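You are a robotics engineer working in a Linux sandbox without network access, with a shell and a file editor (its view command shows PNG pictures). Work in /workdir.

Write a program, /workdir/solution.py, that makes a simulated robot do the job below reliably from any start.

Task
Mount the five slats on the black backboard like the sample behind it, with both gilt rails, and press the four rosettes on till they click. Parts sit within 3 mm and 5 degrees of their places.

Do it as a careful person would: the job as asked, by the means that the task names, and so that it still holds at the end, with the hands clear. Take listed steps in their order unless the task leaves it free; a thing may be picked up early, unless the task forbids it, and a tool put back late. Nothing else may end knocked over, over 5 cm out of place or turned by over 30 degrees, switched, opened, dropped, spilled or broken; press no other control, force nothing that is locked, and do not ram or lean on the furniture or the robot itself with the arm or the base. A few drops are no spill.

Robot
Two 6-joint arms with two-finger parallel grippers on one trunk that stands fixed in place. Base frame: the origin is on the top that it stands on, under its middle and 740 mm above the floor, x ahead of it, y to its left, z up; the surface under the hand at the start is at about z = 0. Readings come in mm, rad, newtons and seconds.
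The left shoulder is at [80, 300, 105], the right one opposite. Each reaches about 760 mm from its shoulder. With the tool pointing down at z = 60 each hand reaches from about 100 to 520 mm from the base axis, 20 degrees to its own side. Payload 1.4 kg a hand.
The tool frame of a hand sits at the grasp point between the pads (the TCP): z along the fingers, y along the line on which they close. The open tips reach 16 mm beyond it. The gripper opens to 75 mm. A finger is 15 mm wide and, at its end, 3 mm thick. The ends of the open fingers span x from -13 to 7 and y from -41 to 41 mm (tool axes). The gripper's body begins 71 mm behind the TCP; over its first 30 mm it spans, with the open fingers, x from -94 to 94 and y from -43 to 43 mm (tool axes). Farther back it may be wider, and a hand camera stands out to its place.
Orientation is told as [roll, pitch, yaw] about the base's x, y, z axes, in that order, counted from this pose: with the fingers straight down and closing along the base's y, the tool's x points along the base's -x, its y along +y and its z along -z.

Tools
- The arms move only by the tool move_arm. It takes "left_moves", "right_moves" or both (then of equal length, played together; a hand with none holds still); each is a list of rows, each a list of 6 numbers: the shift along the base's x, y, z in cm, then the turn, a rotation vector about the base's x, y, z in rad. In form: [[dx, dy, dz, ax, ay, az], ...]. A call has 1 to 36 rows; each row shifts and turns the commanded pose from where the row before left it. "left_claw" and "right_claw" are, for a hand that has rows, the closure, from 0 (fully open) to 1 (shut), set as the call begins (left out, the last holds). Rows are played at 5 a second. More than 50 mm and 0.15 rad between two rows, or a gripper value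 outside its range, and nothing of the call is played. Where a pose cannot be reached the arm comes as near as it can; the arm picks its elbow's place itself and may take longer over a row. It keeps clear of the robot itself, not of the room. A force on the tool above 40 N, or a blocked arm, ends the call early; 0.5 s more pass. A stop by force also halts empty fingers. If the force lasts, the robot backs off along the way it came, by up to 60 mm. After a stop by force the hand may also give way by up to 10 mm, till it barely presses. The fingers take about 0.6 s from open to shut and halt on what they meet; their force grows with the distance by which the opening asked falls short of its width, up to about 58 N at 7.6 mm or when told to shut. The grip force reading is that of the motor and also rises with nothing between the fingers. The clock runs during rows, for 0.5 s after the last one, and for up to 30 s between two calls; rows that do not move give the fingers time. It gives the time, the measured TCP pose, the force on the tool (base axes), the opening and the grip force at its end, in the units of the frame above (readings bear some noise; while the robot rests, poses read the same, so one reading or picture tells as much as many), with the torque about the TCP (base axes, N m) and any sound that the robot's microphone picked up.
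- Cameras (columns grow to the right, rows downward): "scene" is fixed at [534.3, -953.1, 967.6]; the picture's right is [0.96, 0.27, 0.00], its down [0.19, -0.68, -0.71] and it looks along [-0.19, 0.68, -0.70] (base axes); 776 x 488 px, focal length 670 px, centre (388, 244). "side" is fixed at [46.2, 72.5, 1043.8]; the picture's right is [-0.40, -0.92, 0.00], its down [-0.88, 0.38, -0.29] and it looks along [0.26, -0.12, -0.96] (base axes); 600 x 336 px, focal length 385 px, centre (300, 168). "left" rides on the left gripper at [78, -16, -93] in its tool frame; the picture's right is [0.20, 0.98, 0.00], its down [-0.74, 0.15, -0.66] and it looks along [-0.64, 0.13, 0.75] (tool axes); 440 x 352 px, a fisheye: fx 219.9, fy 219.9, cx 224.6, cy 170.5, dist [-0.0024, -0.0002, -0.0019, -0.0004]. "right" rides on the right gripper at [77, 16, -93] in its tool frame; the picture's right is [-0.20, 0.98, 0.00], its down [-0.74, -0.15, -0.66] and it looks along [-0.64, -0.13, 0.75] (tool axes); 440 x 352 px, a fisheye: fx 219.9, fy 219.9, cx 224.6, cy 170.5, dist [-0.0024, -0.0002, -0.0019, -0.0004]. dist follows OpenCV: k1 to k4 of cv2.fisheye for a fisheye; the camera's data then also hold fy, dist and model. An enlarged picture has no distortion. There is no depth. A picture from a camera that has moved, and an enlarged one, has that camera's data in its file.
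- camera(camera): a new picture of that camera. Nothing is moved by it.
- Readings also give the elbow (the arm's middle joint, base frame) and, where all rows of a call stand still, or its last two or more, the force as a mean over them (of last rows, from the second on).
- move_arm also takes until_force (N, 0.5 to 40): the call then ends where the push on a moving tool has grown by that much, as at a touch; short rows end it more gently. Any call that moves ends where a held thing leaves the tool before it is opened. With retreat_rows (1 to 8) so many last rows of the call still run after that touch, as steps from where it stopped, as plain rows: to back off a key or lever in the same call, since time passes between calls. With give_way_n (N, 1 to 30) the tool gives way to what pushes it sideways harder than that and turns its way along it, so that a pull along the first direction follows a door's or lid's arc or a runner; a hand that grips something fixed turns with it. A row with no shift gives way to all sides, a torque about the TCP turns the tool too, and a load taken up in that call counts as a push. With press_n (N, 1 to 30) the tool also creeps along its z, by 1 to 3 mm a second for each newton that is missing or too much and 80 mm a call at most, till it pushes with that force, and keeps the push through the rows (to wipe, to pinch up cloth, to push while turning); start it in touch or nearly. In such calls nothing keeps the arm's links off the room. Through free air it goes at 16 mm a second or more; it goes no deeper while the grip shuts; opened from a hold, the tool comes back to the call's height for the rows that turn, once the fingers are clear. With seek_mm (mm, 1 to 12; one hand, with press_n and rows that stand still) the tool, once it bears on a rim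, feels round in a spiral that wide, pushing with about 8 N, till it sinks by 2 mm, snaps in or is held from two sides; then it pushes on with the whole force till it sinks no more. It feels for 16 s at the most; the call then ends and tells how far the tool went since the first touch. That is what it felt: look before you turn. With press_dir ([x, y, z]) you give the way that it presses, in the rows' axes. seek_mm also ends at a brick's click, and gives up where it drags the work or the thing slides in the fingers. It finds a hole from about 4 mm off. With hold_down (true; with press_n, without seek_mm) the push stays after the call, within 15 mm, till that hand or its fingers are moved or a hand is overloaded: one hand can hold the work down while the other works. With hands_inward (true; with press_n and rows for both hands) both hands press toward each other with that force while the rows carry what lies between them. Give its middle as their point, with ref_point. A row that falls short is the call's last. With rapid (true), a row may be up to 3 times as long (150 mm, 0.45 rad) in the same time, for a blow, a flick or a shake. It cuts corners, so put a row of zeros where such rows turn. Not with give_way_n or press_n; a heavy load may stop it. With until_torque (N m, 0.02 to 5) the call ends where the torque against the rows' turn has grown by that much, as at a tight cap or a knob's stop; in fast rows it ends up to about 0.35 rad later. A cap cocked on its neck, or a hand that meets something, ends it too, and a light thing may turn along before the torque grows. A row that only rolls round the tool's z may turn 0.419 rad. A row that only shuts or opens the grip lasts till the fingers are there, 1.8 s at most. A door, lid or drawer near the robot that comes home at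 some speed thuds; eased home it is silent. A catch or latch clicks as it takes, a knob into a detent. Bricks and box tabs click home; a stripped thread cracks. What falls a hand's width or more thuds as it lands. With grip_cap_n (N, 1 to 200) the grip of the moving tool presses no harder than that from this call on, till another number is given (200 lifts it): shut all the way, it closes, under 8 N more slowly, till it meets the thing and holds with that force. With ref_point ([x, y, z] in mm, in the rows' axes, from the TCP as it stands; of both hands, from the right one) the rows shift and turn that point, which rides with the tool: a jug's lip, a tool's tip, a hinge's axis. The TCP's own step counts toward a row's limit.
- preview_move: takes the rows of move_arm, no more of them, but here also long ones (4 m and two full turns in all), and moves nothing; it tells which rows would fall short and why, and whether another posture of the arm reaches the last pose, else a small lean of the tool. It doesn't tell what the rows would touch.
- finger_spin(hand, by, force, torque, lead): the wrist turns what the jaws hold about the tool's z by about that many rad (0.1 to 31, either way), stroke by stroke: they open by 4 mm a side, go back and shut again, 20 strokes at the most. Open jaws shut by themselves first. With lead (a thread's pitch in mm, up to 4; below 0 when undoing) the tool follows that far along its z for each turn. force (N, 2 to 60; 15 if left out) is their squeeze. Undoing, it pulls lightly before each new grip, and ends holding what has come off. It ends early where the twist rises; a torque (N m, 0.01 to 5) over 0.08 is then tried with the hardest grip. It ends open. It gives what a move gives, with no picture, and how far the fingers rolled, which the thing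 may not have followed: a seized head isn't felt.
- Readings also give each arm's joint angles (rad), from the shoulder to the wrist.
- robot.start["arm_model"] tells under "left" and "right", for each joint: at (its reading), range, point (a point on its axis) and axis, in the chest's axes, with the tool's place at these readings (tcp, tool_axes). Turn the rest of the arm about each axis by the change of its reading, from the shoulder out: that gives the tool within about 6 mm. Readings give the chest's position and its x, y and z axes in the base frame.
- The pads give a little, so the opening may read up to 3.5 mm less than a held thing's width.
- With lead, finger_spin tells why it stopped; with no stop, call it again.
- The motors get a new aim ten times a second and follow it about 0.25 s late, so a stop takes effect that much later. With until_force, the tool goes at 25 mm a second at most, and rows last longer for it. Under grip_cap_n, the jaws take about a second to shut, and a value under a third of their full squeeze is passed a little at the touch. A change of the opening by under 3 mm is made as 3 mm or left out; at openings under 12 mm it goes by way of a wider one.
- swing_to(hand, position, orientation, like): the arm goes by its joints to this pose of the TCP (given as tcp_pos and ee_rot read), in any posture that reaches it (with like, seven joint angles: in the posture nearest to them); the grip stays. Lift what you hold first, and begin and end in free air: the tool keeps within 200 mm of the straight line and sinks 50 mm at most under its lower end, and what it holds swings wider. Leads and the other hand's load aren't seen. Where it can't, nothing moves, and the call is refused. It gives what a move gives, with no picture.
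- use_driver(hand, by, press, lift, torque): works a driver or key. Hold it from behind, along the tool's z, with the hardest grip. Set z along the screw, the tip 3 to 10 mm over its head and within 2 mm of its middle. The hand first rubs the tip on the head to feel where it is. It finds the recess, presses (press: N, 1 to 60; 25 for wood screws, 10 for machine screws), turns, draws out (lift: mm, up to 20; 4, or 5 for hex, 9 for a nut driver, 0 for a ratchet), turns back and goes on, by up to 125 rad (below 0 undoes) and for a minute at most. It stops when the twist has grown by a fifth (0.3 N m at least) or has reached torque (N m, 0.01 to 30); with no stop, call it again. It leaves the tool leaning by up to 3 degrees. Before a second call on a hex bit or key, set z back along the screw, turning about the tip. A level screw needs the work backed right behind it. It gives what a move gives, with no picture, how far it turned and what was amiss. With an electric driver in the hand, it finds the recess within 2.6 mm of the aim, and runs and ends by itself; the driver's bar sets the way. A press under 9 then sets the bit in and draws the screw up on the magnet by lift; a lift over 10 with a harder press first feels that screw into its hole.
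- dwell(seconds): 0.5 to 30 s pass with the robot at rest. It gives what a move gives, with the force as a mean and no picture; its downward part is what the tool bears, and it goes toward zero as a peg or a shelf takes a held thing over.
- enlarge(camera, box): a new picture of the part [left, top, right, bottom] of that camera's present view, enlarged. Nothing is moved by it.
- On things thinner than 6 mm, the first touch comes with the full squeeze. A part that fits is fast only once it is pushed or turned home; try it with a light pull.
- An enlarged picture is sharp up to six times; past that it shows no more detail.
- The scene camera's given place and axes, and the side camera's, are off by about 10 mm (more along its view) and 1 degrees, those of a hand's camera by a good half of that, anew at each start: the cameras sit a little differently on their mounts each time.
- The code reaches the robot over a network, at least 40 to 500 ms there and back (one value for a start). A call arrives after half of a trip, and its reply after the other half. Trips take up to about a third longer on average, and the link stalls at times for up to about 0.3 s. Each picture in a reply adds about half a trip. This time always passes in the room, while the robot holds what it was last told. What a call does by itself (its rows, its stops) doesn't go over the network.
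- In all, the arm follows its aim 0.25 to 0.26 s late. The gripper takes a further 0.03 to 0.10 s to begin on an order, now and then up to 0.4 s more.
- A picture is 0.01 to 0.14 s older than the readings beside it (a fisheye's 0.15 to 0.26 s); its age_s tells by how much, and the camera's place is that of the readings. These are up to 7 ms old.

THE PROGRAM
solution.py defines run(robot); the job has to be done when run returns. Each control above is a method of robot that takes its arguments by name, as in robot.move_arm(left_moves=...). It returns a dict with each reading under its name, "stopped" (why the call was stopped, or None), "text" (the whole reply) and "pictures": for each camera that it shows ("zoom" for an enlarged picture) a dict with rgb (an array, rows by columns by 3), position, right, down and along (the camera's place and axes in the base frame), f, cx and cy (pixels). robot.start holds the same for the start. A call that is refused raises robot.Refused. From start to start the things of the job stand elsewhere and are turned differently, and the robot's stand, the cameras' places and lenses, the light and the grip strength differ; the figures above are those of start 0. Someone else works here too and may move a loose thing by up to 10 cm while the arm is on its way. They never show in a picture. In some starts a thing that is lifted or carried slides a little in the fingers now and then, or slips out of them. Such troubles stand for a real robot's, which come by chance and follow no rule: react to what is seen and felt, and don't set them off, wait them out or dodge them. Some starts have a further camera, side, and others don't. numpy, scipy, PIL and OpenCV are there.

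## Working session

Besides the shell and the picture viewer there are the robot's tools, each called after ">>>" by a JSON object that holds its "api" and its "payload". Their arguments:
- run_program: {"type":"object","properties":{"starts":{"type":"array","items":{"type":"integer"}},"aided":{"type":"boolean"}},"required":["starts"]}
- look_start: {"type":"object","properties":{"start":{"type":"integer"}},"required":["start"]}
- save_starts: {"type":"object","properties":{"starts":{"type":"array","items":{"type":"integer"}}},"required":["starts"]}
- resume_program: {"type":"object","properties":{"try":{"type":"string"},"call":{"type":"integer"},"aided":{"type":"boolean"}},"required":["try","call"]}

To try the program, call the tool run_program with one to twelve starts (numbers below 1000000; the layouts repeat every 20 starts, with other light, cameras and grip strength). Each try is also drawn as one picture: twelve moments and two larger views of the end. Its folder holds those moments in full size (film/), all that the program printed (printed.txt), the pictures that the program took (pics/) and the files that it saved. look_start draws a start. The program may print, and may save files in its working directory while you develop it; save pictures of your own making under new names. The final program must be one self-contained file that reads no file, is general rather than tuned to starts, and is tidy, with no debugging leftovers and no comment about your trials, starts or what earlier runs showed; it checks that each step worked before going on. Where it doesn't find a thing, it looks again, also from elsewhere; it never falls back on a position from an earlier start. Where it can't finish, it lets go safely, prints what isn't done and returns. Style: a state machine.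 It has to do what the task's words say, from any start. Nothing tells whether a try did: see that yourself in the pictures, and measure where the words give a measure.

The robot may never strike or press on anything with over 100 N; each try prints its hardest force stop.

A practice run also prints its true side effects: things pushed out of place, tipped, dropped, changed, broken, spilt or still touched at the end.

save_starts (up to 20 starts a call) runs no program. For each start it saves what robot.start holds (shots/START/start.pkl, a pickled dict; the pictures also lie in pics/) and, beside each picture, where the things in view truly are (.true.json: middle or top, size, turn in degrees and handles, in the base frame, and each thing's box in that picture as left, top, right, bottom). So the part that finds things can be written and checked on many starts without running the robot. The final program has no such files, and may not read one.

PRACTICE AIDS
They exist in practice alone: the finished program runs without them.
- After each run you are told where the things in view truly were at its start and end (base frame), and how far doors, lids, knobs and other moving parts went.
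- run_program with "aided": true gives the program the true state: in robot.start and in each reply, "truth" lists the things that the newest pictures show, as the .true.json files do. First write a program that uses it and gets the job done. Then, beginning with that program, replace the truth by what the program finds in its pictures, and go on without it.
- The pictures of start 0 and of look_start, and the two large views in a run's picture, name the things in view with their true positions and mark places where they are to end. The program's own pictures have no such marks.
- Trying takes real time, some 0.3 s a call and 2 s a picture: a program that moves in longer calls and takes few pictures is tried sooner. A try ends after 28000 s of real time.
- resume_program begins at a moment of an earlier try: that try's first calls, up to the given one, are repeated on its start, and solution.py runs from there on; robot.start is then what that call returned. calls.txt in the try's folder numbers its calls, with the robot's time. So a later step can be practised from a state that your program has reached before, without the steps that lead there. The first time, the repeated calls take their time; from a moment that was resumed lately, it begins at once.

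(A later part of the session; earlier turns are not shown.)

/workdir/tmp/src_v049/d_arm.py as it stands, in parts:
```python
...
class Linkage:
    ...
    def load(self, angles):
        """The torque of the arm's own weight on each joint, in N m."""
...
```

>>> {"api": "run_program", "payload": {"starts": [2243,2267,2289,2310,2332,2355,2376,2397,2419,2421]}}

```text
start 2243: the program ran to its end; ended at 1350 s after 459 calls; force stops 0; side effects: none; picture: runs/050_start2243/film.png
truly, at the start (base frame, mm): small red slat middle [285.0, -323.0, 6.0], turned -93.0 degrees; small blue slat middle [327.0, 220.0, 6.0], turned -92.0 degrees; small purple slat middle [278.0, -237.0, 6.0], turned -92.0 degrees; small green slat middle [392.0, 365.0, 6.0], turned 90.0 degrees; small orange slat middle [278.0, 284.0, 6.0], turned -90.0 degrees; gilt rail middle [498.0, 166.0, 6.0], turned -90.0 degrees; gilt rail middle [491.0, -206.0, 6.0], turned -84.0 degrees; red rosette middle [549.0, 189.0, 9.0], turned 26.0 degrees; red rosette middle [549.0, 320.0, 9.0], turned -129.0 degrees; red rosette middle [554.0, -241.0, 9.0], turned 98.0 degrees; red rosette middle [434.0, -346.0, 9.0], turned 87.0 degrees; medium butterfly key middle [369.0, -427.0, 11.0], turned -86.0 degrees; brass thumb nut middle [464.0, -428.0, 8.0], turned 90.0 degrees; large butterfly key middle [264.0, -427.0, 11.0], turned -95.0 degrees; brass thumb nut middle [464.0, -491.0, 8.0], turned 90.0 degrees; pale batten middle [314.0, -493.0, 9.0], turned -89.0 degrees
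truly, at the end (base frame, mm): small red slat middle [316.0, 96.0, 26.0], turned -90.0 degrees; small blue slat middle [323.0, 42.0, 26.0], turned -90.0 degrees; small purple slat middle [327.0, -12.0, 26.0], turned -90.0 degrees; small green slat middle [323.0, -66.0, 26.0], turned -90.0 degrees; small orange slat middle [318.0, -121.0, 26.0], turned -90.0 degrees; gilt rail middle [344.0, -13.0, 38.0], turned -90.0 degrees; gilt rail middle [249.0, -13.0, 38.0], turned -90.0 degrees; red rosette middle [344.0, 135.0, 53.0], turned 9.0 degrees; red rosette middle [249.0, 135.0, 53.0], turned 160.0 degrees; red rosette middle [345.0, -161.0, 53.0], turned 86.0 degrees; large butterfly key middle [264.0, -427.0, 11.0], turned -95.0 degrees; medium butterfly key middle [369.0, -427.0, 11.0], turned -86.0 degrees; pale batten middle [314.0, -493.0, 9.0], turned -89.0 degrees; brass thumb nut middle [464.0, -428.0, 8.0], turned 90.0 degrees; brass thumb nut middle [464.0, -491.0, 8.0], turned 90.0 degrees; thick white washer middle [474.0, -553.0, 4.0], turned 90.0 degrees

start 2267: the program ran to its end; ended at 1142 s after 457 calls; force stops 0; side effects: none; picture: runs/050_start2267/film.png
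truly, at the start (base frame, mm): small red slat middle [272.0, -250.0, 6.0], turned -77.0 degrees; small blue slat middle [330.0, 312.0, 6.0], turned -99.0 degrees; small purple slat middle [263.0, -139.0, 6.0], turned -81.0 degrees; small green slat middle [310.0, 452.0, 6.0], turned -93.0 degrees; small orange slat middle [312.0, 388.0, 6.0], turned -92.0 degrees; gilt rail middle [512.0, 253.0, 6.0], turned -91.0 degrees; gilt rail middle [484.0, -95.0, 6.0], turned -93.0 degrees; red rosette middle [599.0, 321.0, 9.0], turned 94.0 degrees; red rosette middle [657.0, 289.0, 9.0], turned 83.0 degrees; red rosette middle [608.0, -143.0, 9.0], turned -37.0 degrees; red rosette middle [535.0, -174.0, 9.0], turned 74.0 degrees; medium butterfly key middle [369.0, -327.0, 11.0], turned -86.0 degrees; brass thumb nut middle [464.0, -328.0, 8.0], turned 90.0 degrees; brass thumb nut middle [464.0, -391.0, 8.0], turned 90.0 degrees; pale batten middle [314.0, -393.0, 9.0], turned -89.0 degrees; large butterfly key middle [264.0, -327.0, 11.0], turned -95.0 degrees
truly, at the end (base frame, mm): small red slat middle [318.0, 196.0, 26.0], turned -90.0 degrees; small blue slat middle [322.0, 142.0, 26.0], turned -90.0 degrees; small purple slat middle [327.0, 88.0, 26.0], turned -90.0 degrees; small green slat middle [323.0, 34.0, 26.0], turned -90.0 degrees; small orange slat middle [317.0, -20.0, 26.0], turned -90.0 degrees; gilt rail middle [344.0, 88.0, 38.0], turned -90.0 degrees; gilt rail middle [250.0, 89.0, 38.0], turned -90.0 degrees; red rosette middle [249.0, -60.0, 53.0], turned 34.0 degrees; red rosette middle [249.0, 236.0, 53.0], turned 82.0 degrees; red rosette middle [344.0, 236.0, 53.0], turned 109.0 degrees; red rosette middle [344.0, -60.0, 53.0],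 turned -106.0 degrees; large butterfly key middle [264.0, -327.0, 11.0], turned -95.0 degrees; medium butterfly key middle [369.0, -327.0, 11.0], turned -86.0 degrees; pale batten middle [314.0, -393.0, 9.0], turned -89.0 degrees; brass thumb nut middle [464.0, -328.0, 8.0], turned 90.0 degrees; brass thumb nut middle [464.0, -391.0, 8.0], turned 90.0 degrees

start 2289: the program ran to its end; ended at 1206 s after 489 calls; force stops 0; side effects: none; picture: runs/050_start2289/film.png
truly, at the start (base frame, mm): small red slat middle [244.0, -192.0, 6.0], turned -84.0 degrees; small blue slat middle [262.0, 306.0, 6.0], turned -95.0 degrees; small purple slat middle [364.0, -121.0, 6.0], turned -93.0 degrees; small green slat middle [288.0, 474.0, 6.0], turned -93.0 degrees; small orange slat middle [352.0, 386.0, 6.0], turned -90.0 degrees; gilt rail middle [505.0, 292.0, 6.0], turned -88.0 degrees; gilt rail middle [495.0, -83.0, 6.0], turned -90.0 degrees; red rosette middle [618.0, 306.0, 9.0], turned -172.0 degrees; red rosette middle [551.0, 390.0, 9.0], turned 88.0 degrees; red rosette middle [621.0, -134.0, 9.0], turned 83.0 degrees; red rosette middle [589.0, -231.0, 9.0], turned 89.0 degrees; medium butterfly key middle [369.0, -327.0, 11.0], turned -86.0 degrees; brass thumb nut middle [464.0, -328.0, 8.0], turned 90.0 degrees; brass thumb nut middle [464.0, -391.0, 8.0], turned 90.0 degrees; pale batten middle [314.0, -393.0, 9.0], turned -89.0 degrees; large butterfly key middle [264.0, -327.0, 11.0], turned -95.0 degrees
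truly, at the end (base frame, mm): small red slat middle [318.0, 195.0, 26.0], turned -90.0 degrees; small blue slat middle [323.0, 141.0, 26.0], turned -90.0 degrees; small purple slat middle [327.0, 87.0, 26.0], turned -90.0 degrees; small green slat middle [324.0, 33.0, 26.0], turned -90.0 degrees; small orange slat middle [318.0, -20.0, 26.0], turned -90.0 degrees; gilt rail middle [250.0, 87.0, 38.0], turned -90.0 degrees; gilt rail middle [345.0, 87.0, 38.0], turned -90.0 degrees; red rosette middle [344.0, 235.0, 53.0], turned -173.0 degrees; red rosette middle [345.0, -61.0, 53.0], turned 27.0 degrees; red rosette middle [249.0, 235.0, 53.0], turned -103.0 degrees; red rosette middle [250.0, -61.0, 53.0], turned 0.0 degrees; large butterfly key middle [264.0, -327.0, 11.0], turned -95.0 degrees; medium butterfly key middle [369.0, -327.0, 11.0], turned -86.0 degrees; pale batten middle [314.0, -393.0, 9.0], turned -89.0 degrees; brass thumb nut middle [464.0, -328.0, 8.0], turned 90.0 degrees; brass thumb nut middle [464.0, -391.0, 8.0], turned 90.0 degrees

start 2310: the program ran to its end; ended at 1096 s after 437 calls; force stops 0; side effects: none; picture: runs/050_start2310/film.png
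truly, at the start (base frame, mm): small red slat middle [310.0, -219.0, 6.0], turned -97.0 degrees; small blue slat middle [322.0, 302.0, 6.0], turned -93.0 degrees; small purple slat middle [257.0, -139.0, 6.0], turned -87.0 degrees; small green slat middle [297.0, 463.0, 6.0], turned -96.0 degrees; small orange slat middle [277.0, 368.0, 6.0], turned -93.0 degrees; gilt rail middle [501.0, 322.0, 6.0], turned -94.0 degrees; gilt rail middle [492.0, -121.0, 6.0], turned -90.0 degrees; red rosette middle [453.0, 425.0, 9.0], turned 99.0 degrees; red rosette middle [559.0, 340.0, 9.0], turned 107.0 degrees; red rosette middle [632.0, -111.0, 9.0], turned 68.0 degrees; red rosette middle [552.0, -164.0, 9.0], turned -14.0 degrees; medium butterfly key middle [369.0, -327.0, 11.0], turned -86.0 degrees; brass thumb nut middle [464.0, -328.0, 8.0], turned 90.0 degrees; brass thumb nut middle [464.0, -391.0, 8.0], turned 90.0 degrees; pale batten middle [314.0, -393.0, 9.0], turned -89.0 degrees; large butterfly key middle [264.0, -327.0, 11.0], turned -95.0 degrees
truly, at the end (base frame, mm): small red slat middle [317.0, 197.0, 26.0], turned -90.0 degrees; small blue slat middle [324.0, 142.0, 26.0], turned -90.0 degrees; small purple slat middle [327.0, 88.0, 26.0], turned -90.0 degrees; small green slat middle [324.0, 35.0, 26.0], turned -90.0 degrees; small orange slat middle [317.0, -20.0, 26.0], turned -90.0 degrees; gilt rail middle [345.0, 88.0, 38.0], turned -90.0 degrees; gilt rail middle [249.0, 88.0, 38.0], turned -90.0 degrees; red rosette middle [344.0, 236.0, 53.0], turned 163.0 degrees; red rosette middle [249.0, 236.0, 53.0], turned 163.0 degrees; red rosette middle [344.0, -60.0, 53.0], turned -14.0 degrees; large butterfly key middle [264.0, -327.0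, 11.0], turned -95.0 degrees; medium butterfly key middle [369.0, -327.0, 11.0], turned -86.0 degrees; pale batten middle [314.0, -393.0, 9.0], turned -89.0 degrees; brass thumb nut middle [464.0, -328.0, 8.0], turned 90.0 degrees; brass thumb nut middle [464.0, -391.0, 8.0], turned 90.0 degrees; thick white washer middle [474.0, -453.0, 4.0], turned 90.0 degrees

start 2332: the program ran to its end; ended at 1635 s after 601 calls; force stops 0; side effects: none; picture: runs/050_start2332/film.png
truly, at the start (base frame, mm): small red slat middle [236.0, -227.0, 6.0], turned -80.0 degrees; small blue slat middle [267.0, 304.0, 6.0], turned -85.0 degrees; small purple slat middle [284.0, -138.0, 6.0], turned -95.0 degrees; small green slat middle [308.0, 465.0, 6.0], turned -82.0 degrees; small orange slat middle [378.0, 383.0, 6.0], turned -83.0 degrees; gilt rail middle [497.0, 266.0, 6.0], turned -90.0 degrees; gilt rail middle [491.0, -69.0, 6.0], turned -83.0 degrees; red rosette middle [564.0, 290.0, 9.0], turned 65.0 degrees; red rosette middle [449.0, 293.0, 9.0], turned 86.0 degrees; red rosette middle [588.0, -158.0, 9.0], turned 73.0 degrees; red rosette middle [562.0, -212.0, 9.0], turned 90.0 degrees; medium butterfly key middle [369.0, -327.0, 11.0], turned -86.0 degrees; brass thumb nut middle [464.0, -328.0, 8.0], turned 90.0 degrees; brass thumb nut middle [464.0, -391.0, 8.0], turned 90.0 degrees; pale batten middle [314.0, -393.0, 9.0], turned -89.0 degrees; large butterfly key middle [264.0, -327.0, 11.0], turned -95.0 degrees
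truly, at the end (base frame, mm): small red slat middle [317.0, 197.0, 26.0], turned -90.0 degrees; small blue slat middle [323.0, 143.0, 26.0], turned -90.0 degrees; small purple slat middle [327.0, 89.0, 26.0], turned -90.0 degrees; small green slat middle [324.0, 35.0, 26.0], turned -90.0 degrees; small orange slat middle [318.0, -19.0, 26.0], turned -90.0 degrees; gilt rail middle [249.0, 89.0, 38.0], turned -90.0 degrees; gilt rail middle [344.0, 88.0, 38.0], turned -90.0 degrees; red rosette middle [249.0, 237.0, 53.0], turned 68.0 degrees; red rosette middle [344.0, 237.0, 53.0], turned -6.0 degrees; red rosette middle [345.0, -59.0, 53.0], turned 58.0 degrees; red rosette middle [250.0, -59.0, 53.0], turned 46.0 degrees; large butterfly key middle [264.0, -327.0, 11.0], turned -95.0 degrees; medium butterfly key middle [369.0, -327.0, 11.0], turned -86.0 degrees; pale batten middle [314.0, -393.0, 9.0], turned -89.0 degrees; brass thumb nut middle [464.0, -328.0, 8.0], turned 90.0 degrees; brass thumb nut middle [464.0, -391.0, 8.0], turned 90.0 degrees

start 2355: the program ran to its end; ended at 1120 s after 455 calls; force stops 0; side effects: none; picture: runs/050_start2355/film.png
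truly, at the start (base frame, mm): small red slat middle [246.0, -234.0, 6.0], turned -83.0 degrees; small blue slat middle [294.0, 303.0, 6.0], turned -96.0 degrees; small purple slat middle [325.0, -143.0, 6.0], turned 98.0 degrees; small green slat middle [320.0, 459.0, 6.0], turned 91.0 degrees; small orange slat middle [264.0, 387.0, 6.0], turned -100.0 degrees; gilt rail middle [479.0, 249.0, 6.0], turned -92.0 degrees; gilt rail middle [506.0, -97.0, 6.0], turned -89.0 degrees; red rosette middle [568.0, 314.0, 9.0], turned 103.0 degrees; red rosette middle [582.0, 390.0, 9.0], turned 76.0 degrees; red rosette middle [566.0, -105.0, 9.0], turned 73.0 degrees; red rosette middle [570.0, -203.0, 9.0], turned 117.0 degrees; medium butterfly key middle [369.0, -327.0, 11.0], turned -86.0 degrees; brass thumb nut middle [464.0, -328.0, 8.0], turned 90.0 degrees; brass thumb nut middle [464.0, -391.0, 8.0], turned 90.0 degrees; pale batten middle [314.0, -393.0, 9.0], turned -89.0 degrees; large butterfly key middle [264.0, -327.0, 11.0], turned -95.0 degrees
truly, at the end (base frame, mm): small red slat middle [318.0, 196.0, 26.0], turned -90.0 degrees; small blue slat middle [324.0, 142.0, 26.0], turned -90.0 degrees; small purple slat middle [327.0, 88.0, 26.0], turned -90.0 degrees; small green slat middle [323.0, 34.0, 26.0], turned -90.0 degrees; small orange slat middle [317.0, -20.0, 26.0], turned -90.0 degrees; gilt rail middle [250.0, 88.0, 38.0], turned -90.0 degrees; gilt rail middle [344.0, 88.0, 38.0], turned -90.0 degrees; red rosette middle [249.0, -60.0, 53.0], turned 44.0 degrees; red rosette middle [344.0, -60.0, 53.0], turned 15.0 degrees; red rosette middle [249.0, 236.0, 53.0], turned 72.0 degrees; red rosette middle [344.0, 236.0, 53.0], turned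 -47.0 degrees; large butterfly key middle [264.0, -327.0, 11.0], turned -95.0 degrees; medium butterfly key middle [369.0, -327.0, 11.0], turned -86.0 degrees; pale batten middle [314.0, -393.0, 9.0], turned -89.0 degrees; brass thumb nut middle [464.0, -328.0, 8.0], turned 90.0 degrees; brass thumb nut middle [464.0, -391.0, 8.0], turned 90.0 degrees

start 2376: the program ran to its end; ended at 1063 s after 425 calls; force stops 0; side effects: none; picture: runs/050_start2376/film.png
truly, at the start (base frame, mm): small red slat middle [251.0, -301.0, 6.0], turned -78.0 degrees; small blue slat middle [279.0, 259.0, 6.0], turned -93.0 degrees; small purple slat middle [274.0, -184.0, 6.0], turned -86.0 degrees; small green slat middle [243.0, 411.0, 6.0], turned -89.0 degrees; small orange slat middle [210.0, 337.0, 6.0], turned -91.0 degrees; gilt rail middle [442.0, 214.0, 6.0], turned -89.0 degrees; gilt rail middle [433.0, -171.0, 6.0], turned -96.0 degrees; red rosette middle [523.0, 252.0, 9.0], turned 119.0 degrees; red rosette middle [627.0, 261.0, 9.0], turned 119.0 degrees; red rosette middle [532.0, -208.0, 9.0], turned 78.0 degrees; red rosette middle [494.0, -303.0, 9.0], turned 86.0 degrees; brass thumb nut middle [414.0, -378.0, 8.0], turned 90.0 degrees; medium butterfly key middle [319.0, -377.0, 11.0], turned -86.0 degrees; brass thumb nut middle [414.0, -441.0, 8.0], turned 90.0 degrees; pale batten middle [264.0, -443.0, 9.0], turned -89.0 degrees; large butterfly key middle [214.0, -377.0, 11.0], turned -95.0 degrees
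truly, at the end (base frame, mm): small red slat middle [266.0, 146.0, 26.0], turned -90.0 degrees; small blue slat middle [272.0, 92.0, 26.0], turned -90.0 degrees; small purple slat middle [276.0, 38.0, 26.0], turned -90.0 degrees; small green slat middle [272.0, -16.0, 26.0], turned -90.0 degrees; small orange slat middle [266.0, -70.0, 26.0], turned -90.0 degrees; gilt rail middle [294.0, 38.0, 38.0], turned -90.0 degrees; gilt rail middle [199.0, 37.0, 38.0], turned -90.0 degrees; red rosette middle [199.0, -110.0, 53.0], turned 44.0 degrees; red rosette middle [294.0, 186.0, 53.0], turned 119.0 degrees; red rosette middle [199.0, 186.0, 53.0], turned 151.0 degrees; red rosette middle [294.0, -110.0, 53.0], turned 26.0 degrees; large butterfly key middle [214.0, -377.0, 11.0], turned -95.0 degrees; medium butterfly key middle [319.0, -377.0, 11.0], turned -86.0 degrees; pale batten middle [264.0, -443.0, 9.0], turned -89.0 degrees; brass thumb nut middle [414.0, -378.0, 8.0], turned 90.0 degrees; brass thumb nut middle [414.0, -441.0, 8.0], turned 90.0 degrees

start 2397: the program ran to its end; ended at 1139 s after 461 calls; force stops 0; side effects: none; picture: runs/050_start2397/film.png
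truly, at the start (base frame, mm): small red slat middle [231.0, -394.0, 6.0], turned -70.0 degrees; small blue slat middle [196.0, 143.0, 6.0], turned -88.0 degrees; small purple slat middle [308.0, -286.0, 6.0], turned -85.0 degrees; small green slat middle [232.0, 307.0, 6.0], turned -86.0 degrees; small orange slat middle [284.0, 206.0, 6.0], turned -92.0 degrees; gilt rail middle [429.0, 104.0, 6.0], turned -88.0 degrees; gilt rail middle [449.0, -257.0, 6.0], turned -86.0 degrees; red rosette middle [477.0, 79.0, 9.0], turned -27.0 degrees; red rosette middle [484.0, 199.0, 9.0], turned 80.0 degrees; red rosette middle [532.0, -265.0, 9.0], turned -66.0 degrees; red rosette middle [588.0, -286.0, 9.0], turned 97.0 degrees; brass thumb nut middle [414.0, -478.0, 8.0], turned 90.0 degrees; medium butterfly key middle [319.0, -477.0, 11.0], turned -86.0 degrees; brass thumb nut middle [414.0, -541.0, 8.0], turned 90.0 degrees; large butterfly key middle [214.0, -477.0, 11.0], turned -95.0 degrees; black backboard middle [279.0, -62.0, 29.0], turned -90.0 degrees
truly, at the end (base frame, mm): small red slat middle [267.0, 46.0, 26.0], turned -90.0 degrees; small blue slat middle [272.0, -8.0, 26.0], turned -90.0 degrees; small purple slat middle [277.0, -61.0, 26.0], turned -90.0 degrees; small green slat middle [273.0, -116.0, 26.0], turned -90.0 degrees; small orange slat middle [267.0, -170.0, 26.0], turned -90.0 degrees; gilt rail middle [294.0, -62.0, 38.0], turned -90.0 degrees; gilt rail middle [199.0, -62.0, 38.0], turned -90.0 degrees; red rosette middle [199.0, -210.0, 53.0], turned -26.0 degrees; red rosette middle [199.0, 86.0, 53.0], turned -11.0 degrees; red rosette middle [294.0, -210.0, 53.0], turned -67.0 degrees; red rosette middle [294.0, 86.0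, 53.0], turned 162.0 degrees; large butterfly key middle [214.0, -477.0, 11.0], turned -95.0 degrees; medium butterfly key middle [319.0, -477.0, 11.0], turned -86.0 degrees; pale batten middle [264.0, -543.0, 9.0], turned -89.0 degrees; brass thumb nut middle [414.0, -478.0, 8.0], turned 90.0 degrees; brass thumb nut middle [414.0, -541.0, 8.0], turned 90.0 degrees

start 2419: the program ran to its end; ended at 1075 s after 393 calls; force stops 0; side effects: none; picture: runs/050_start2419/film.png
truly, at the start (base frame, mm): small red slat middle [376.0, -346.0, 6.0], turned -90.0 degrees; small blue slat middle [310.0, 211.0, 6.0], turned -80.0 degrees; small purple slat middle [254.0, -239.0, 6.0], turned -98.0 degrees; small green slat middle [289.0, 357.0, 6.0], turned -84.0 degrees; small orange slat middle [310.0, 290.0, 6.0], turned -90.0 degrees; gilt rail middle [483.0, 187.0, 6.0], turned -87.0 degrees; gilt rail middle [502.0, -177.0, 6.0], turned -89.0 degrees; red rosette middle [593.0, 201.0, 9.0], turned 104.0 degrees; red rosette middle [434.0, 291.0, 9.0], turned 99.0 degrees; red rosette middle [444.0, -234.0, 9.0], turned 116.0 degrees; red rosette middle [555.0, -304.0, 9.0], turned 129.0 degrees; medium butterfly key middle [369.0, -427.0, 11.0], turned -86.0 degrees; brass thumb nut middle [464.0, -428.0, 8.0], turned 90.0 degrees; large butterfly key middle [264.0, -427.0, 11.0], turned -95.0 degrees; brass thumb nut middle [464.0, -491.0, 8.0], turned 90.0 degrees; pale batten middle [314.0, -493.0, 9.0], turned -89.0 degrees
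truly, at the end (base frame, mm): small red slat middle [317.0, 96.0, 26.0], turned -90.0 degrees; small blue slat middle [323.0, 42.0, 26.0], turned -90.0 degrees; small purple slat middle [327.0, -12.0, 26.0], turned -90.0 degrees; small green slat middle [323.0, -66.0, 26.0], turned -90.0 degrees; small orange slat middle [317.0, -120.0, 26.0], turned -90.0 degrees; gilt rail middle [249.0, -12.0, 38.0], turned -90.0 degrees; gilt rail middle [344.0, -12.0, 38.0], turned -90.0 degrees; red rosette middle [344.0, 136.0, 53.0], turned 165.0 degrees; red rosette middle [249.0, 136.0, 53.0], turned 160.0 degrees; red rosette middle [344.0, -160.0, 53.0], turned 115.0 degrees; red rosette middle [249.0, -160.0, 53.0], turned 132.0 degrees; large butterfly key middle [264.0, -427.0, 11.0], turned -95.0 degrees; medium butterfly key middle [369.0, -427.0, 11.0], turned -86.0 degrees; pale batten middle [314.0, -493.0, 9.0], turned -89.0 degrees; brass thumb nut middle [464.0, -428.0, 8.0], turned 90.0 degrees; brass thumb nut middle [464.0, -491.0, 8.0], turned 90.0 degrees

start 2421: the program ran to its end; ended at 1042 s after 411 calls; force stops 0; side effects: none; picture: runs/050_start2421/film.png
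truly, at the start (base frame, mm): small red slat middle [325.0, -271.0, 6.0], turned -85.0 degrees; small blue slat middle [237.0, 253.0, 6.0], turned -88.0 degrees; small purple slat middle [263.0, -180.0, 6.0], turned -98.0 degrees; small green slat middle [265.0, 415.0, 6.0], turned -94.0 degrees; small orange slat middle [282.0, 325.0, 6.0], turned -95.0 degrees; gilt rail middle [428.0, 224.0, 6.0], turned -90.0 degrees; gilt rail middle [447.0, -140.0, 6.0], turned -90.0 degrees; red rosette middle [553.0, 230.0, 9.0], turned 64.0 degrees; red rosette middle [480.0, 280.0, 9.0], turned 122.0 degrees; red rosette middle [572.0, -179.0, 9.0], turned 116.0 degrees; red rosette middle [545.0, -234.0, 9.0], turned 108.0 degrees; brass thumb nut middle [414.0, -378.0, 8.0], turned 90.0 degrees; medium butterfly key middle [319.0, -377.0, 11.0], turned -86.0 degrees; brass thumb nut middle [414.0, -441.0, 8.0], turned 90.0 degrees; pale batten middle [264.0, -443.0, 9.0], turned -89.0 degrees; large butterfly key middle [214.0, -377.0, 11.0], turned -95.0 degrees
truly, at the end (base frame, mm): small red slat middle [266.0, 146.0, 26.0], turned -90.0 degrees; small blue slat middle [272.0, 92.0, 26.0], turned -90.0 degrees; small purple slat middle [277.0, 38.0, 26.0], turned -90.0 degrees; small green slat middle [273.0, -16.0, 26.0], turned -90.0 degrees; small orange slat middle [267.0, -70.0, 26.0], turned -90.0 degrees; gilt rail middle [199.0, 37.0, 38.0], turned -90.0 degrees; gilt rail middle [294.0, 37.0, 38.0], turned -90.0 degrees; red rosette middle [199.0, 186.0, 53.0], turned 63.0 degrees; red rosette middle [294.0, 186.0, 53.0], turned 46.0 degrees; red rosette middle [199.0, -110.0, 53.0], turned 116.0 degrees; red rosette middle [294.0, -110.0, 53.0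], turned 107.0 degrees; large butterfly key middle [214.0, -377.0, 11.0], turned -95.0 degrees; medium butterfly key middle [319.0, -377.0, 11.0], turned -86.0 degrees; pale batten middle [264.0, -443.0, 9.0], turned -89.0 degrees; brass thumb nut middle [414.0, -378.0, 8.0], turned 90.0 degrees; brass thumb nut middle [414.0, -441.0, 8.0], turned 90.0 degrees
```

```bash
cd /workdir; md5sum solution.py tmp/final_v050.py; for d in runs/050_start*; do echo "$d printed: [$(cat $d/printed.txt)] pics $(ls $d/pics | grep -c png)"; done; ls runs/050_start2243 runs/050_start2243/film; ls runs/050_start2243/pics | tail -8; ls runs/050_start2310/pics | tail -8; head -5 runs/050_start2243/calls.txt; cat tmp/m.py
```

```text
0aedbd91327d2ef722cb724cbf960907  solution.py
0aedbd91327d2ef722cb724cbf960907  tmp/final_v050.py
runs/050_start2243 printed: [] pics 212
runs/050_start2267 printed: [] pics 221
runs/050_start2289 printed: [] pics 231
runs/050_start2310 printed: [] pics 215
runs/050_start2332 printed: [] pics 283
runs/050_start2355 printed: [] pics 212
runs/050_start2376 printed: [] pics 205
runs/050_start2397 printed: [] pics 220
runs/050_start2419 printed: [] pics 193
runs/050_start2421 printed: [] pics 204
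runs/050_start2243:
calls.txt
film
film.png
pics
printed.txt
solution.py

runs/050_start2243/film:
00_0s.png
01_48s.png
02_88s.png
03_135s.png
04_202s.png
05_295s.png
06_463s.png
07_653s.png
08_857s.png
09_1004s.png
10_1198s.png
11_1350s.png
507_zoom.json
507_zoom.png
510_left.json
510_left.png
512_left.json
512_left.png
515_right.json
515_right.png
481_zoom.json
481_zoom.png
483_left.json
483_left.png
485_left.json
485_left.png
489_right.json
489_right.png
1 1.4 s move_arm
2 2.8 s move_arm
3 10.5 s move_arm
4 10.8 s camera
5 11.3 s camera
import sys,cv2,numpy as np
# usage: m.py out cols scale files...
out=sys.argv[1];cols=int(sys.argv[2]);sc=float(sys.argv[3]);g=[cv2.imread(f) for f in sys.argv[4:]]
g=[cv2.resize(i,None,fx=sc,fy=sc,interpolation=cv2.INTER_AREA if sc<1 else cv2.INTER_CUBIC) for i in g]
H=max(i.shape[0] for i in g);W=max(i.shape[1] for i in g);R=(len(g)+cols-1)//cols
o=np.zeros((R*H,cols*W,3),np.uint8)
for j,i in enumerate(g):
    i=i.copy();cv2.putText(i,sys.argv[4+j].split('/')[-1][:-4],(3,14),0,0.5,(0,255,255),1)
    o[j//cols*H:j//cols*H+i.shape[0],j%cols*W:j%cols*W+i.shape[1]]=i
cv2.imwrite(out,o)
```

View /workdir/runs/050_start2243/film.png

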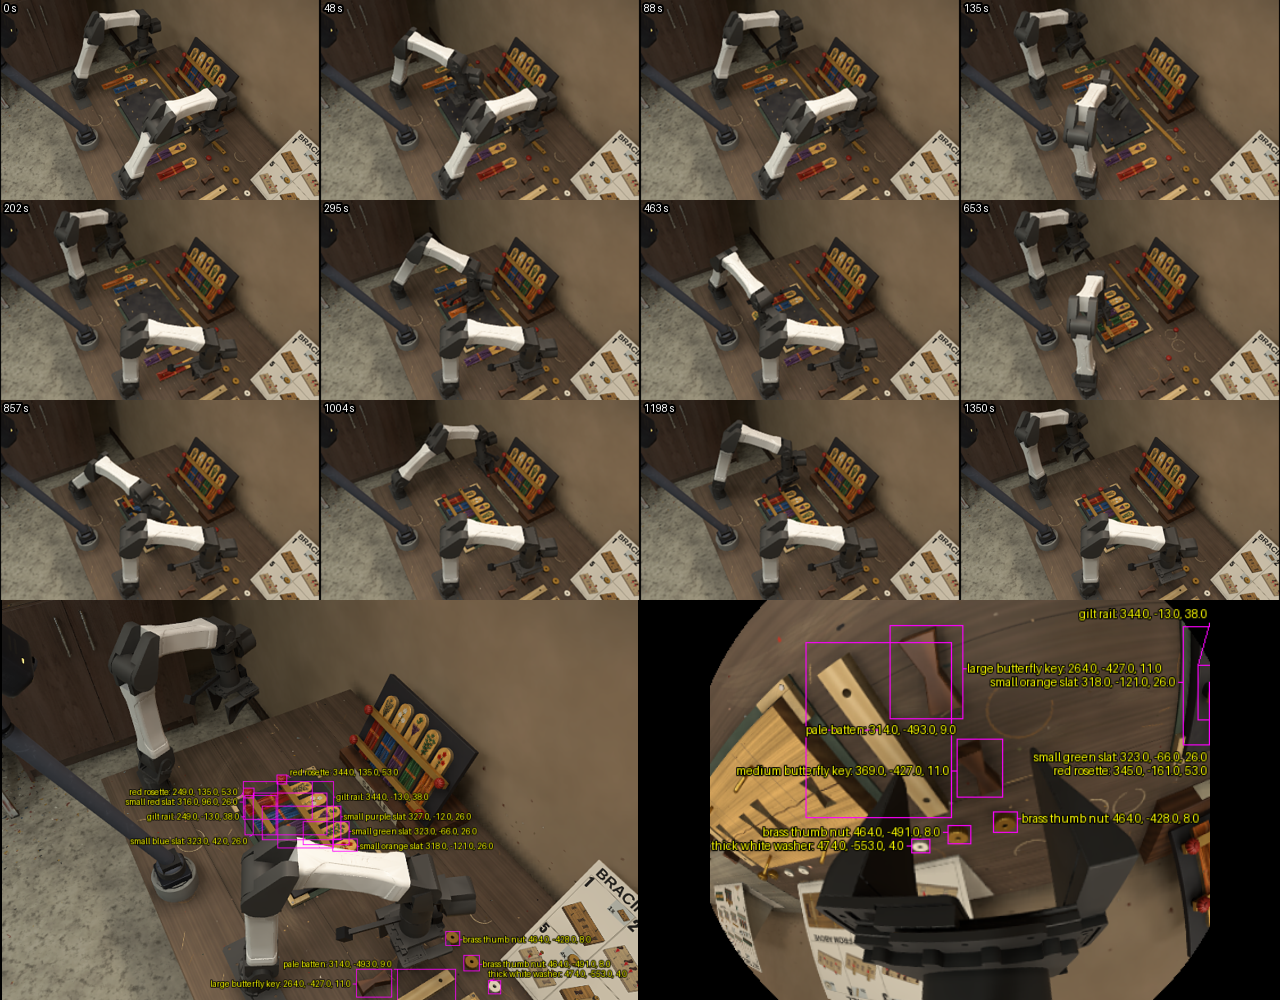

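View /workdir/runs/050_start2310/film.png

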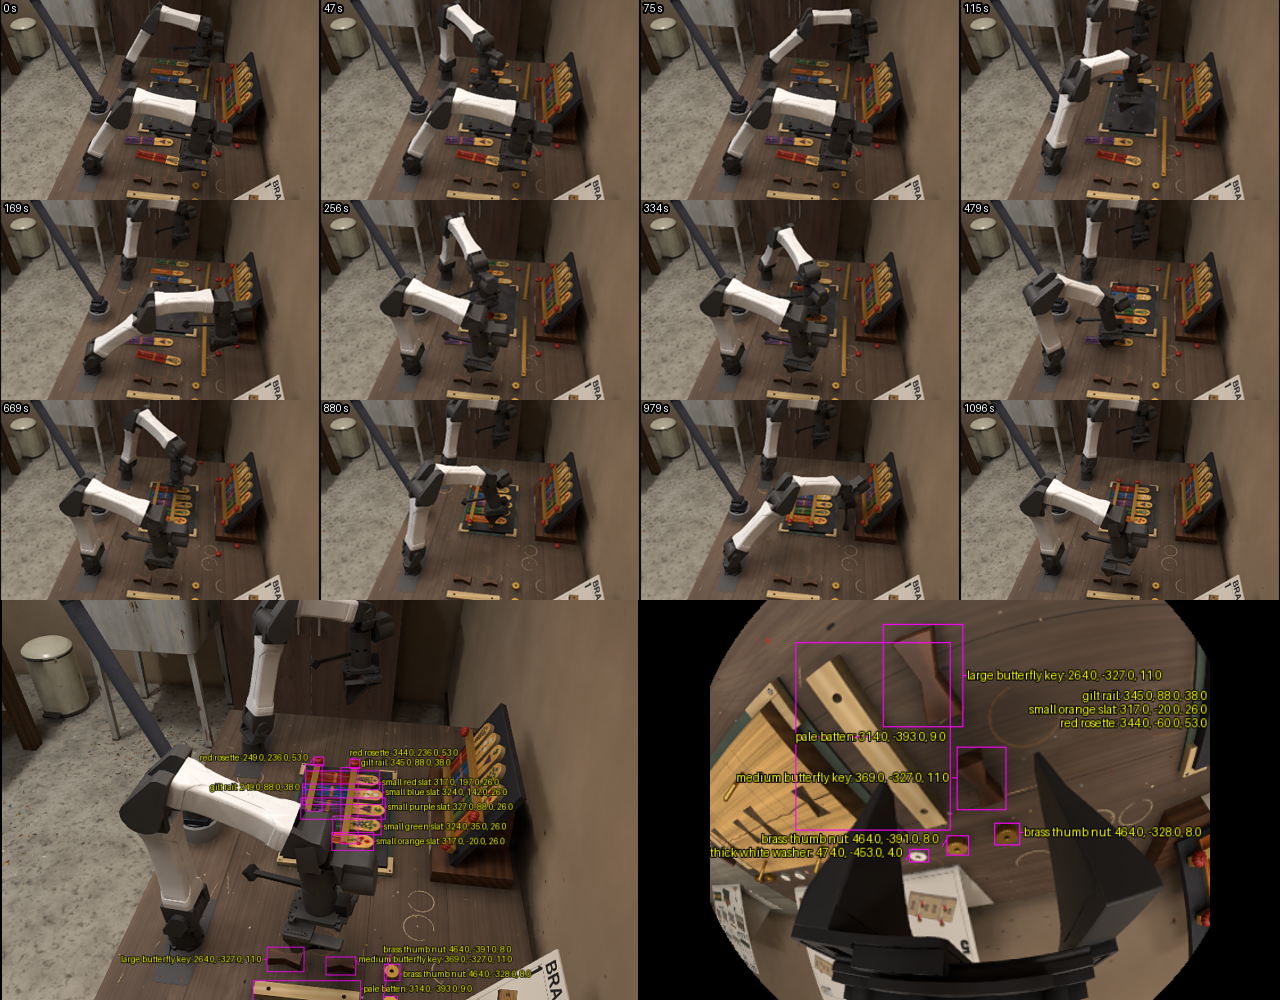

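```bash
cd /workdir && python tmp/m.py tmp/last_a.png 2 1.5 runs/050_start2243/pics/512_left.png runs/050_start2243/pics/515_right.png runs/050_start2310/pics/485_left.png runs/050_start2310/pics/489_right.png; tail -12 runs/050_start2243/calls.txt; tail -8 runs/050_start2310/calls.txt; for d in runs/050_start*; do echo $d $(grep -ciE "snap|click" $d/calls.txt) $(grep -ciE "thud" $d/calls.txt); done; awk '{print $4}' runs/050_start2332/calls.txt | sort | uniq -c; cat runs/050_start2243/pics/515_right.json
```

```text
448 1322.0 s move_arm
449 1324.3 s move_arm
450 1324.6 s camera
451 1325.2 s enlarge
452 1329.0 s move_arm
453 1329.3 s camera
454 1333.4 s move_arm
455 1333.8 s camera
456 1339.0 s move_arm
457 1344.9 s move_arm
458 1345.2 s camera
459 1350.2 s move_arm
430 1076.3 s move_arm
431 1076.5 s camera
432 1080.4 s move_arm
433 1080.7 s camera
434 1085.6 s move_arm
435 1091.2 s move_arm
436 1091.4 s camera
437 1096.3 s move_arm
runs/050_start2243 0 0
runs/050_start2267 0 0
runs/050_start2289 0 0
runs/050_start2310 0 0
runs/050_start2332 0 0
runs/050_start2355 0 0
runs/050_start2376 0 0
runs/050_start2397 0 0
runs/050_start2419 0 0
runs/050_start2421 0 0
    175 camera
    104 enlarge
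    322 move_arm
{"position": [214.6, -66.2, 202.3], "right": [0.2253, 0.9727, 0.0554], "down": [0.6872, -0.1989, 0.6987], "along": [0.6906, -0.1193, -0.7132], "f": 219.9, "cx": 224.6, "cy": 170.5, "fy": 219.9, "dist": [-0.0024, -0.0002, -0.0019, -0.0004], "model": "fisheye", "age_s": 0.186}
```

View /workdir/tmp/last_a.png

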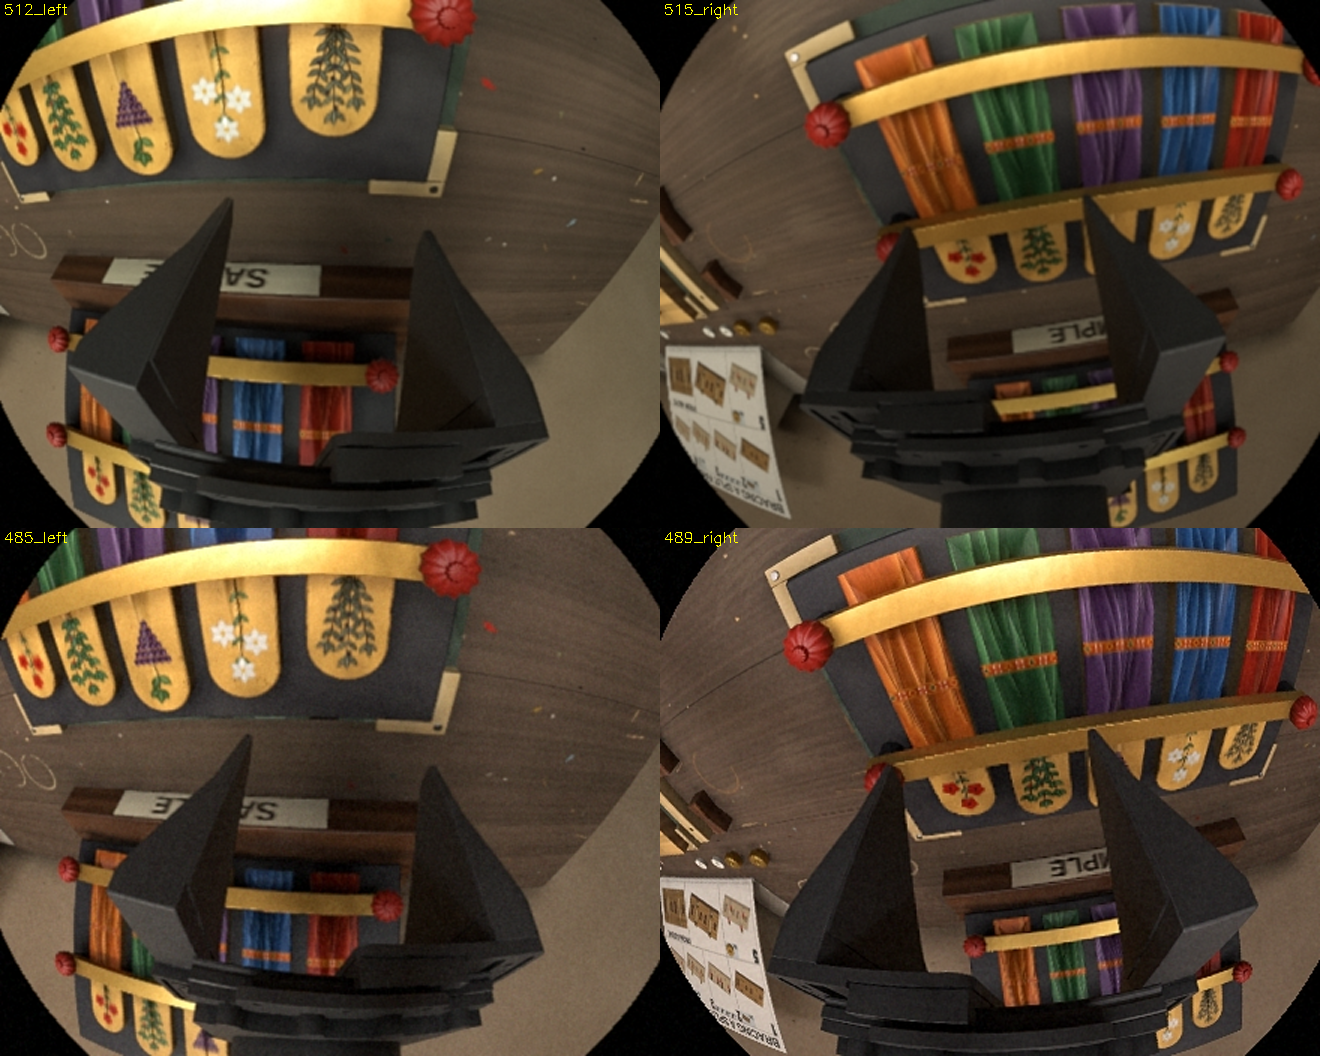

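```bash
cd /workdir && cat > tmp/seq.py <<'E'
import json,glob,sys,os,numpy as np
M={'left':([78,-16,-93],[[.2,.98,0],[-.74,.15,-.66],[-.64,.13,.75]]),'right':([77,16,-93],[[-.2,.98,0],[-.74,-.15,-.66],[-.64,-.13,.75]])}
for d in sorted(glob.glob(f'runs/{sys.argv[1]}_start*')):
    V=[]
    for f in sorted(glob.glob(d+'/pics/*.json')):
        n,h=os.path.basename(f)[:-5].split('_')[:2]
        if h not in M or int(n)==0: continue
        j=json.load(open(f));R=np.array([j['right'],j['down'],j['along']]).T@np.array(M[h][1])
        V.append((int(n),h[0].upper(),np.array(j['position'])-R@M[h][0]))
    first=next(i for i,v in enumerate(V) if v[2][2]<55)
    out=[];cur=None
    for n,h,p in V[first:]:
        if cur and cur[1]==h and np.hypot(*(p-cur[2][-1])[:2])<33: cur[2].append(p)
        else: cur=[n,h,[p]];out.append(cur)
    print(d[-4:],' | '.join(f"{n}{h}({min(P,key=lambda p:p[2])[0]:.0f},{min(P,key=lambda p:p[2])[1]:.0f},{min(p[2] for p in P):.0f})x{len(P)}" for n,h,P in out),'\n')
E
python tmp/seq.py 050
```

```text
2243 101R(276,-323,20)x2 | 109R(305,100,46)x4 | 122L(272,284,17)x2 | 129L(305,6,52)x3 | 142R(305,16,43)x2 | 149R(306,-117,41)x4 | 162L(314,218,19)x2 | 169L(308,34,42)x7 | 188L(408,368,18)x2 | 196L(162,-55,37)x3 | 208R(165,-36,23)x2 | 216R(308,-63,41)x4 | 227R(260,-235,18)x2 | 233R(308,-8,43)x6 | 249L(295,51,114)x1 | 254R(500,-288,19)x2 | 265R(248,-91,55)x4 | 286L(501,245,20)x2 | 296L(343,60,54)x5 | 319L(296,50,116)x1 | 323R(436,-349,18)x2 | 331R(346,-160,77)x4 | 348L(549,321,23)x2 | 358L(241,-169,91)x3 | 372R(552,-242,21)x2 | 381R(243,134,82)x5 | 401L(548,193,20)x4 | 417L(358,154,32)x20 | 510L(295,50,114)x1 | 512L(419,91,105)x1 | 515R(297,-81,115)x1 

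2267 99R(264,-251,18)x2 | 106R(304,11,52)x3 | 119L(306,5,41)x2 | 126L(308,194,39)x6 | 142L(303,392,20)x3 | 152L(306,-24,42)x8 | 173L(315,314,50)x1 | 177L(253,329,17)x2 | 183L(326,139,39)x5 | 198L(296,456,18)x2 | 205L(307,30,40)x6 | 222R(242,-136,21)x2 | 228R(303,94,45)x4 | 240L(297,155,109)x1 | 245R(478,-175,18)x2 | 256R(243,13,54)x5 | 281L(513,349,19)x3 | 296L(347,180,51)x7 | 327L(300,155,112)x1 | 330L(599,323,21)x3 | 343L(248,-62,81)x3 | 357R(532,-172,20)x2 | 366R(345,-59,82)x3 | 379R(601,-141,25)x2 | 389R(485,84,35)x4 | 407L(493,83,21)x2 | 416L(341,235,66)x8 | 450L(654,296,22)x5 | 470L(405,326,18)x5 | 491L(251,234,76)x3 | 503L(298,156,112)x1 | 505L(420,196,101)x1 | 508R(294,22,116)x1 

2289 100R(237,-199,18)x2 | 107R(313,0,49)x3 | 120L(300,-4,43)x2 | 127L(307,189,44)x8 | 147L(315,389,49)x2 | 154L(235,393,17)x2 | 162L(282,-31,40)x4 | 175L(268,303,17)x2 | 181L(326,133,39)x5 | 196L(275,484,17)x2 | 203L(305,24,39)x5 | 218R(346,-124,17)x2 | 225R(312,81,42)x5 | 239L(293,150,111)x1 | 242L(499,376,20)x2 | 253L(239,161,51)x4 | 274R(498,-166,17)x2 | 284R(348,1,50)x5 | 308L(295,152,111)x1 | 312L(550,391,25)x2 | 321L(330,-66,77)x10 | 372R(586,-232,16)x2 | 380R(410,-150,19)x5 | 403R(253,-66,76)x4 | 420L(609,314,28)x2 | 429L(396,324,37)x4 | 445L(414,330,18)x3 | 457L(345,229,74)x5 | 477R(622,-137,14)x3 | 489R(496,79,29)x4 | 507L(487,82,20)x3 | 519L(249,230,76)x5 | 537L(297,150,115)x1 | 539L(415,195,100)x1 | 542R(302,9,113)x1 

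2310 101R(303,-216,18)x2 | 108R(308,18,51)x3 | 121L(304,-6,44)x2 | 128L(308,189,44)x5 | 141L(248,374,18)x2 | 149L(281,-32,42)x4 | 162L(312,303,18)x3 | 171L(308,134,39)x5 | 185L(283,474,19)x2 | 193L(306,24,42)x5 | 207R(237,-132,21)x2 | 214R(304,101,44)x4 | 226L(297,148,111)x1 | 231R(495,-195,23)x2 | 242R(247,21,56)x8 | 280L(508,407,21)x2 | 291L(342,160,52)x7 | 322L(298,149,114)x1 | 326L(455,432,50)x2 | 332L(465,505,20)x2 | 341L(346,234,76)x3 | 354L(558,345,23)x3 | 367L(238,-67,84)x7 | 393R(549,-159,25)x2 | 401R(343,-50,76)x6 | 430R(629,-113,26)x2 | 439R(491,90,38)x4 | 456L(492,88,23)x2 | 466L(245,228,70)x5 | 483L(295,152,112)x1 | 485L(420,193,104)x1 | 489R(296,27,116)x1 

2332 101R(227,-224,17)x3 | 111R(303,12,52)x3 | 124L(304,11,36)x3 | 133L(306,196,37)x5 | 147L(369,381,17)x2 | 155L(304,-16,37)x5 | 170L(253,299,17)x2 | 177L(305,142,38)x4 | 189L(297,462,18)x2 | 197L(307,37,41)x4 | 209R(261,-131,20)x2 | 216R(299,95,43)x8 | 237L(296,157,109)x1 | 240L(498,346,16)x2 | 251L(246,169,48)x6 | 280R(500,-144,21)x2 | 291R(338,14,55)x4 | 311L(294,158,109)x1 | 313L(420,198,100)x1 | 316R(290,21,116)x1 | 321L(450,294,20)x2 | 330L(343,236,73)x5 | 350R(559,-211,21)x3 | 362R(336,-53,73)x28 | 487R(560,-210,29)x3 | 502L(566,301,25)x2 | 511L(406,322,21)x6 | 537L(247,234,70)x6 | 565R(586,-157,22)x2 | 573R(338,-53,73)x8 | 609R(562,-219,24)x2 | 618R(488,88,35)x4 | 636L(491,94,19)x2 | 645L(246,-51,78)x3 | 656L(297,157,111)x1 | 658L(416,201,102)x1 | 661R(290,24,114)x1 

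2355 100R(236,-231,20)x2 | 107R(306,10,53)x3 | 120L(308,4,41)x2 | 127L(310,195,40)x4 | 138L(252,390,18)x2 | 146L(307,-23,42)x4 | 159L(280,306,20)x2 | 166L(310,141,39)x4 | 178L(332,460,19)x2 | 186L(170,58,33)x3 | 198R(164,64,21)x2 | 206R(303,38,41)x5 | 219R(341,-138,18)x2 | 227R(164,42,31)x3 | 239L(171,33,21)x2 | 246L(309,87,40)x6 | 261L(298,156,112)x1 | 265L(481,327,19)x3 | 279L(252,167,51)x6 | 309R(508,-177,19)x3 | 323R(343,11,53)x4 | 343L(299,159,112)x1 | 346L(565,312,21)x2 | 356L(248,-60,81)x4 | 372L(578,386,20)x2 | 381L(342,-60,81)x3 | 395R(565,-200,18)x3 | 407R(489,80,31)x6 | 431L(491,88,20)x2 | 441L(343,236,75)x3 | 455R(566,-114,25)x2 | 463R(492,79,36)x3 | 478L(489,86,20)x3 | 489L(248,237,76)x3 | 500L(300,158,112)x1 | 503L(419,197,103)x1 | 506R(297,21,116)x1 

2376 100R(243,-304,17)x2 | 107R(254,-30,50)x3 | 120L(255,-48,41)x2 | 127L(257,142,41)x4 | 138L(270,338,19)x2 | 146L(325,-76,42)x4 | 159L(266,260,17)x2 | 166L(258,88,38)x6 | 182L(228,414,50)x1 | 186L(302,418,19)x2 | 193L(258,-20,40)x5 | 208R(254,-178,18)x2 | 215R(250,56,42)x5 | 229L(250,105,110)x1 | 233R(426,-245,23)x2 | 245R(190,-23,53)x7 | 279L(443,292,20)x2 | 289L(297,113,52)x4 | 308L(250,103,113)x1 | 312R(498,-301,21)x3 | 325R(291,-99,77)x5 | 345L(522,251,17)x4 | 364L(197,-116,78)x7 | 393R(529,-204,28)x2 | 402R(184,202,88)x5 | 423L(624,261,21)x3 | 434L(422,298,17)x6 | 459L(297,184,79)x3 | 470L(249,103,113)x1 | 472L(371,147,101)x1 | 476R(242,-17,115)x1 

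2397 100R(223,-399,18)x10 | 138R(238,44,45)x5 | 153L(275,209,49)x1 | 157L(223,201,18)x2 | 164L(259,-30,48)x3 | 176R(258,-36,41)x2 | 183R(257,-171,39)x7 | 202L(216,147,19)x2 | 209L(293,-4,42)x5 | 223L(265,309,16)x2 | 231L(308,-110,40)x6 | 247R(290,-288,19)x2 | 254R(260,-63,42)x6 | 270L(250,13,112)x1 | 274R(454,-338,19)x2 | 285R(203,-145,55)x8 | 322L(428,186,19)x2 | 333L(296,22,52)x7 | 364L(251,12,114)x1 | 367L(483,200,17)x2 | 377L(200,89,76)x3 | 391R(531,-270,16)x3 | 403R(361,-298,19)x5 | 426R(295,-211,77)x3 | 439R(472,76,21)x2 | 448R(360,-299,18)x5 | 469R(201,-212,78)x5 | 488R(585,-285,18)x2 | 497R(295,80,82)x3 | 510L(252,15,113)x1 | 512L(366,50,102)x1 | 515R(247,-138,114)x1 

2419 101R(367,-347,19)x2 | 109R(304,98,42)x4 | 122L(277,289,15)x2 | 131L(288,-113,41)x6 | 148L(295,210,19)x2 | 155L(310,46,41)x4 | 167L(276,353,16)x4 | 180L(311,-59,39)x5 | 194R(236,-234,20)x2 | 201R(308,-10,42)x6 | 217L(299,64,113)x1 | 221L(481,268,16)x2 | 231L(251,73,50)x4 | 253R(505,-260,20)x4 | 274R(343,-92,52)x6 | 302L(300,64,111)x1 | 305L(416,99,100)x1 | 308R(296,-82,113)x1 | 312L(433,290,17)x2 | 322L(247,139,77)x3 | 335R(444,-233,18)x2 | 343R(343,-158,75)x5 | 362R(552,-305,21)x3 | 374R(242,-157,78)x4 | 391L(590,207,17)x3 | 402L(410,221,18)x6 | 427L(344,138,77)x3 | 439L(299,63,114)x1 | 441L(417,99,102)x1 | 444R(297,-82,114)x1 

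2421 101R(314,-272,17)x2 | 109R(256,144,46)x7 | 129L(272,325,17)x2 | 137L(256,-68,42)x7 | 156L(222,252,18)x2 | 163L(257,92,40)x7 | 182L(255,418,17)x4 | 194L(258,-15,42)x4 | 207R(243,-178,19)x2 | 213R(259,36,43)x5 | 227L(250,109,111)x1 | 231L(431,302,19)x2 | 241L(199,118,53)x4 | 263R(451,-218,19)x2 | 273R(297,-42,54)x6 | 302L(248,110,111)x1 | 305L(477,282,18)x3 | 318L(293,185,75)x5 | 338R(544,-235,19)x2 | 346R(291,-111,74)x7 | 371R(571,-183,19)x3 | 383R(194,-111,75)x5 | 403L(556,238,21)x3 | 416L(414,298,18)x5 | 439L(200,186,74)x5 | 457L(246,111,112)x1 | 459L(370,147,104)x1 | 462R(248,-35,113)x1 
```

```bash
cd /workdir && sel(){ for f in runs/050_start$1/pics/*_{left,right}.png; do n=$((10#$(basename $f | cut -d_ -f1))); [ $n -ge $2 ] && [ $n -le $3 ] && echo $f; done | sort; }; python tmp/m.py tmp/s_2243.png 5 0.65 $(sel 2243 412 507); python tmp/m.py tmp/s_2397.png 4 0.7 $(sel 2397 100 140); python tmp/m.py tmp/s_2332.png 6 0.55 $(sel 2332 358 490)
```

```text
(no output)
```

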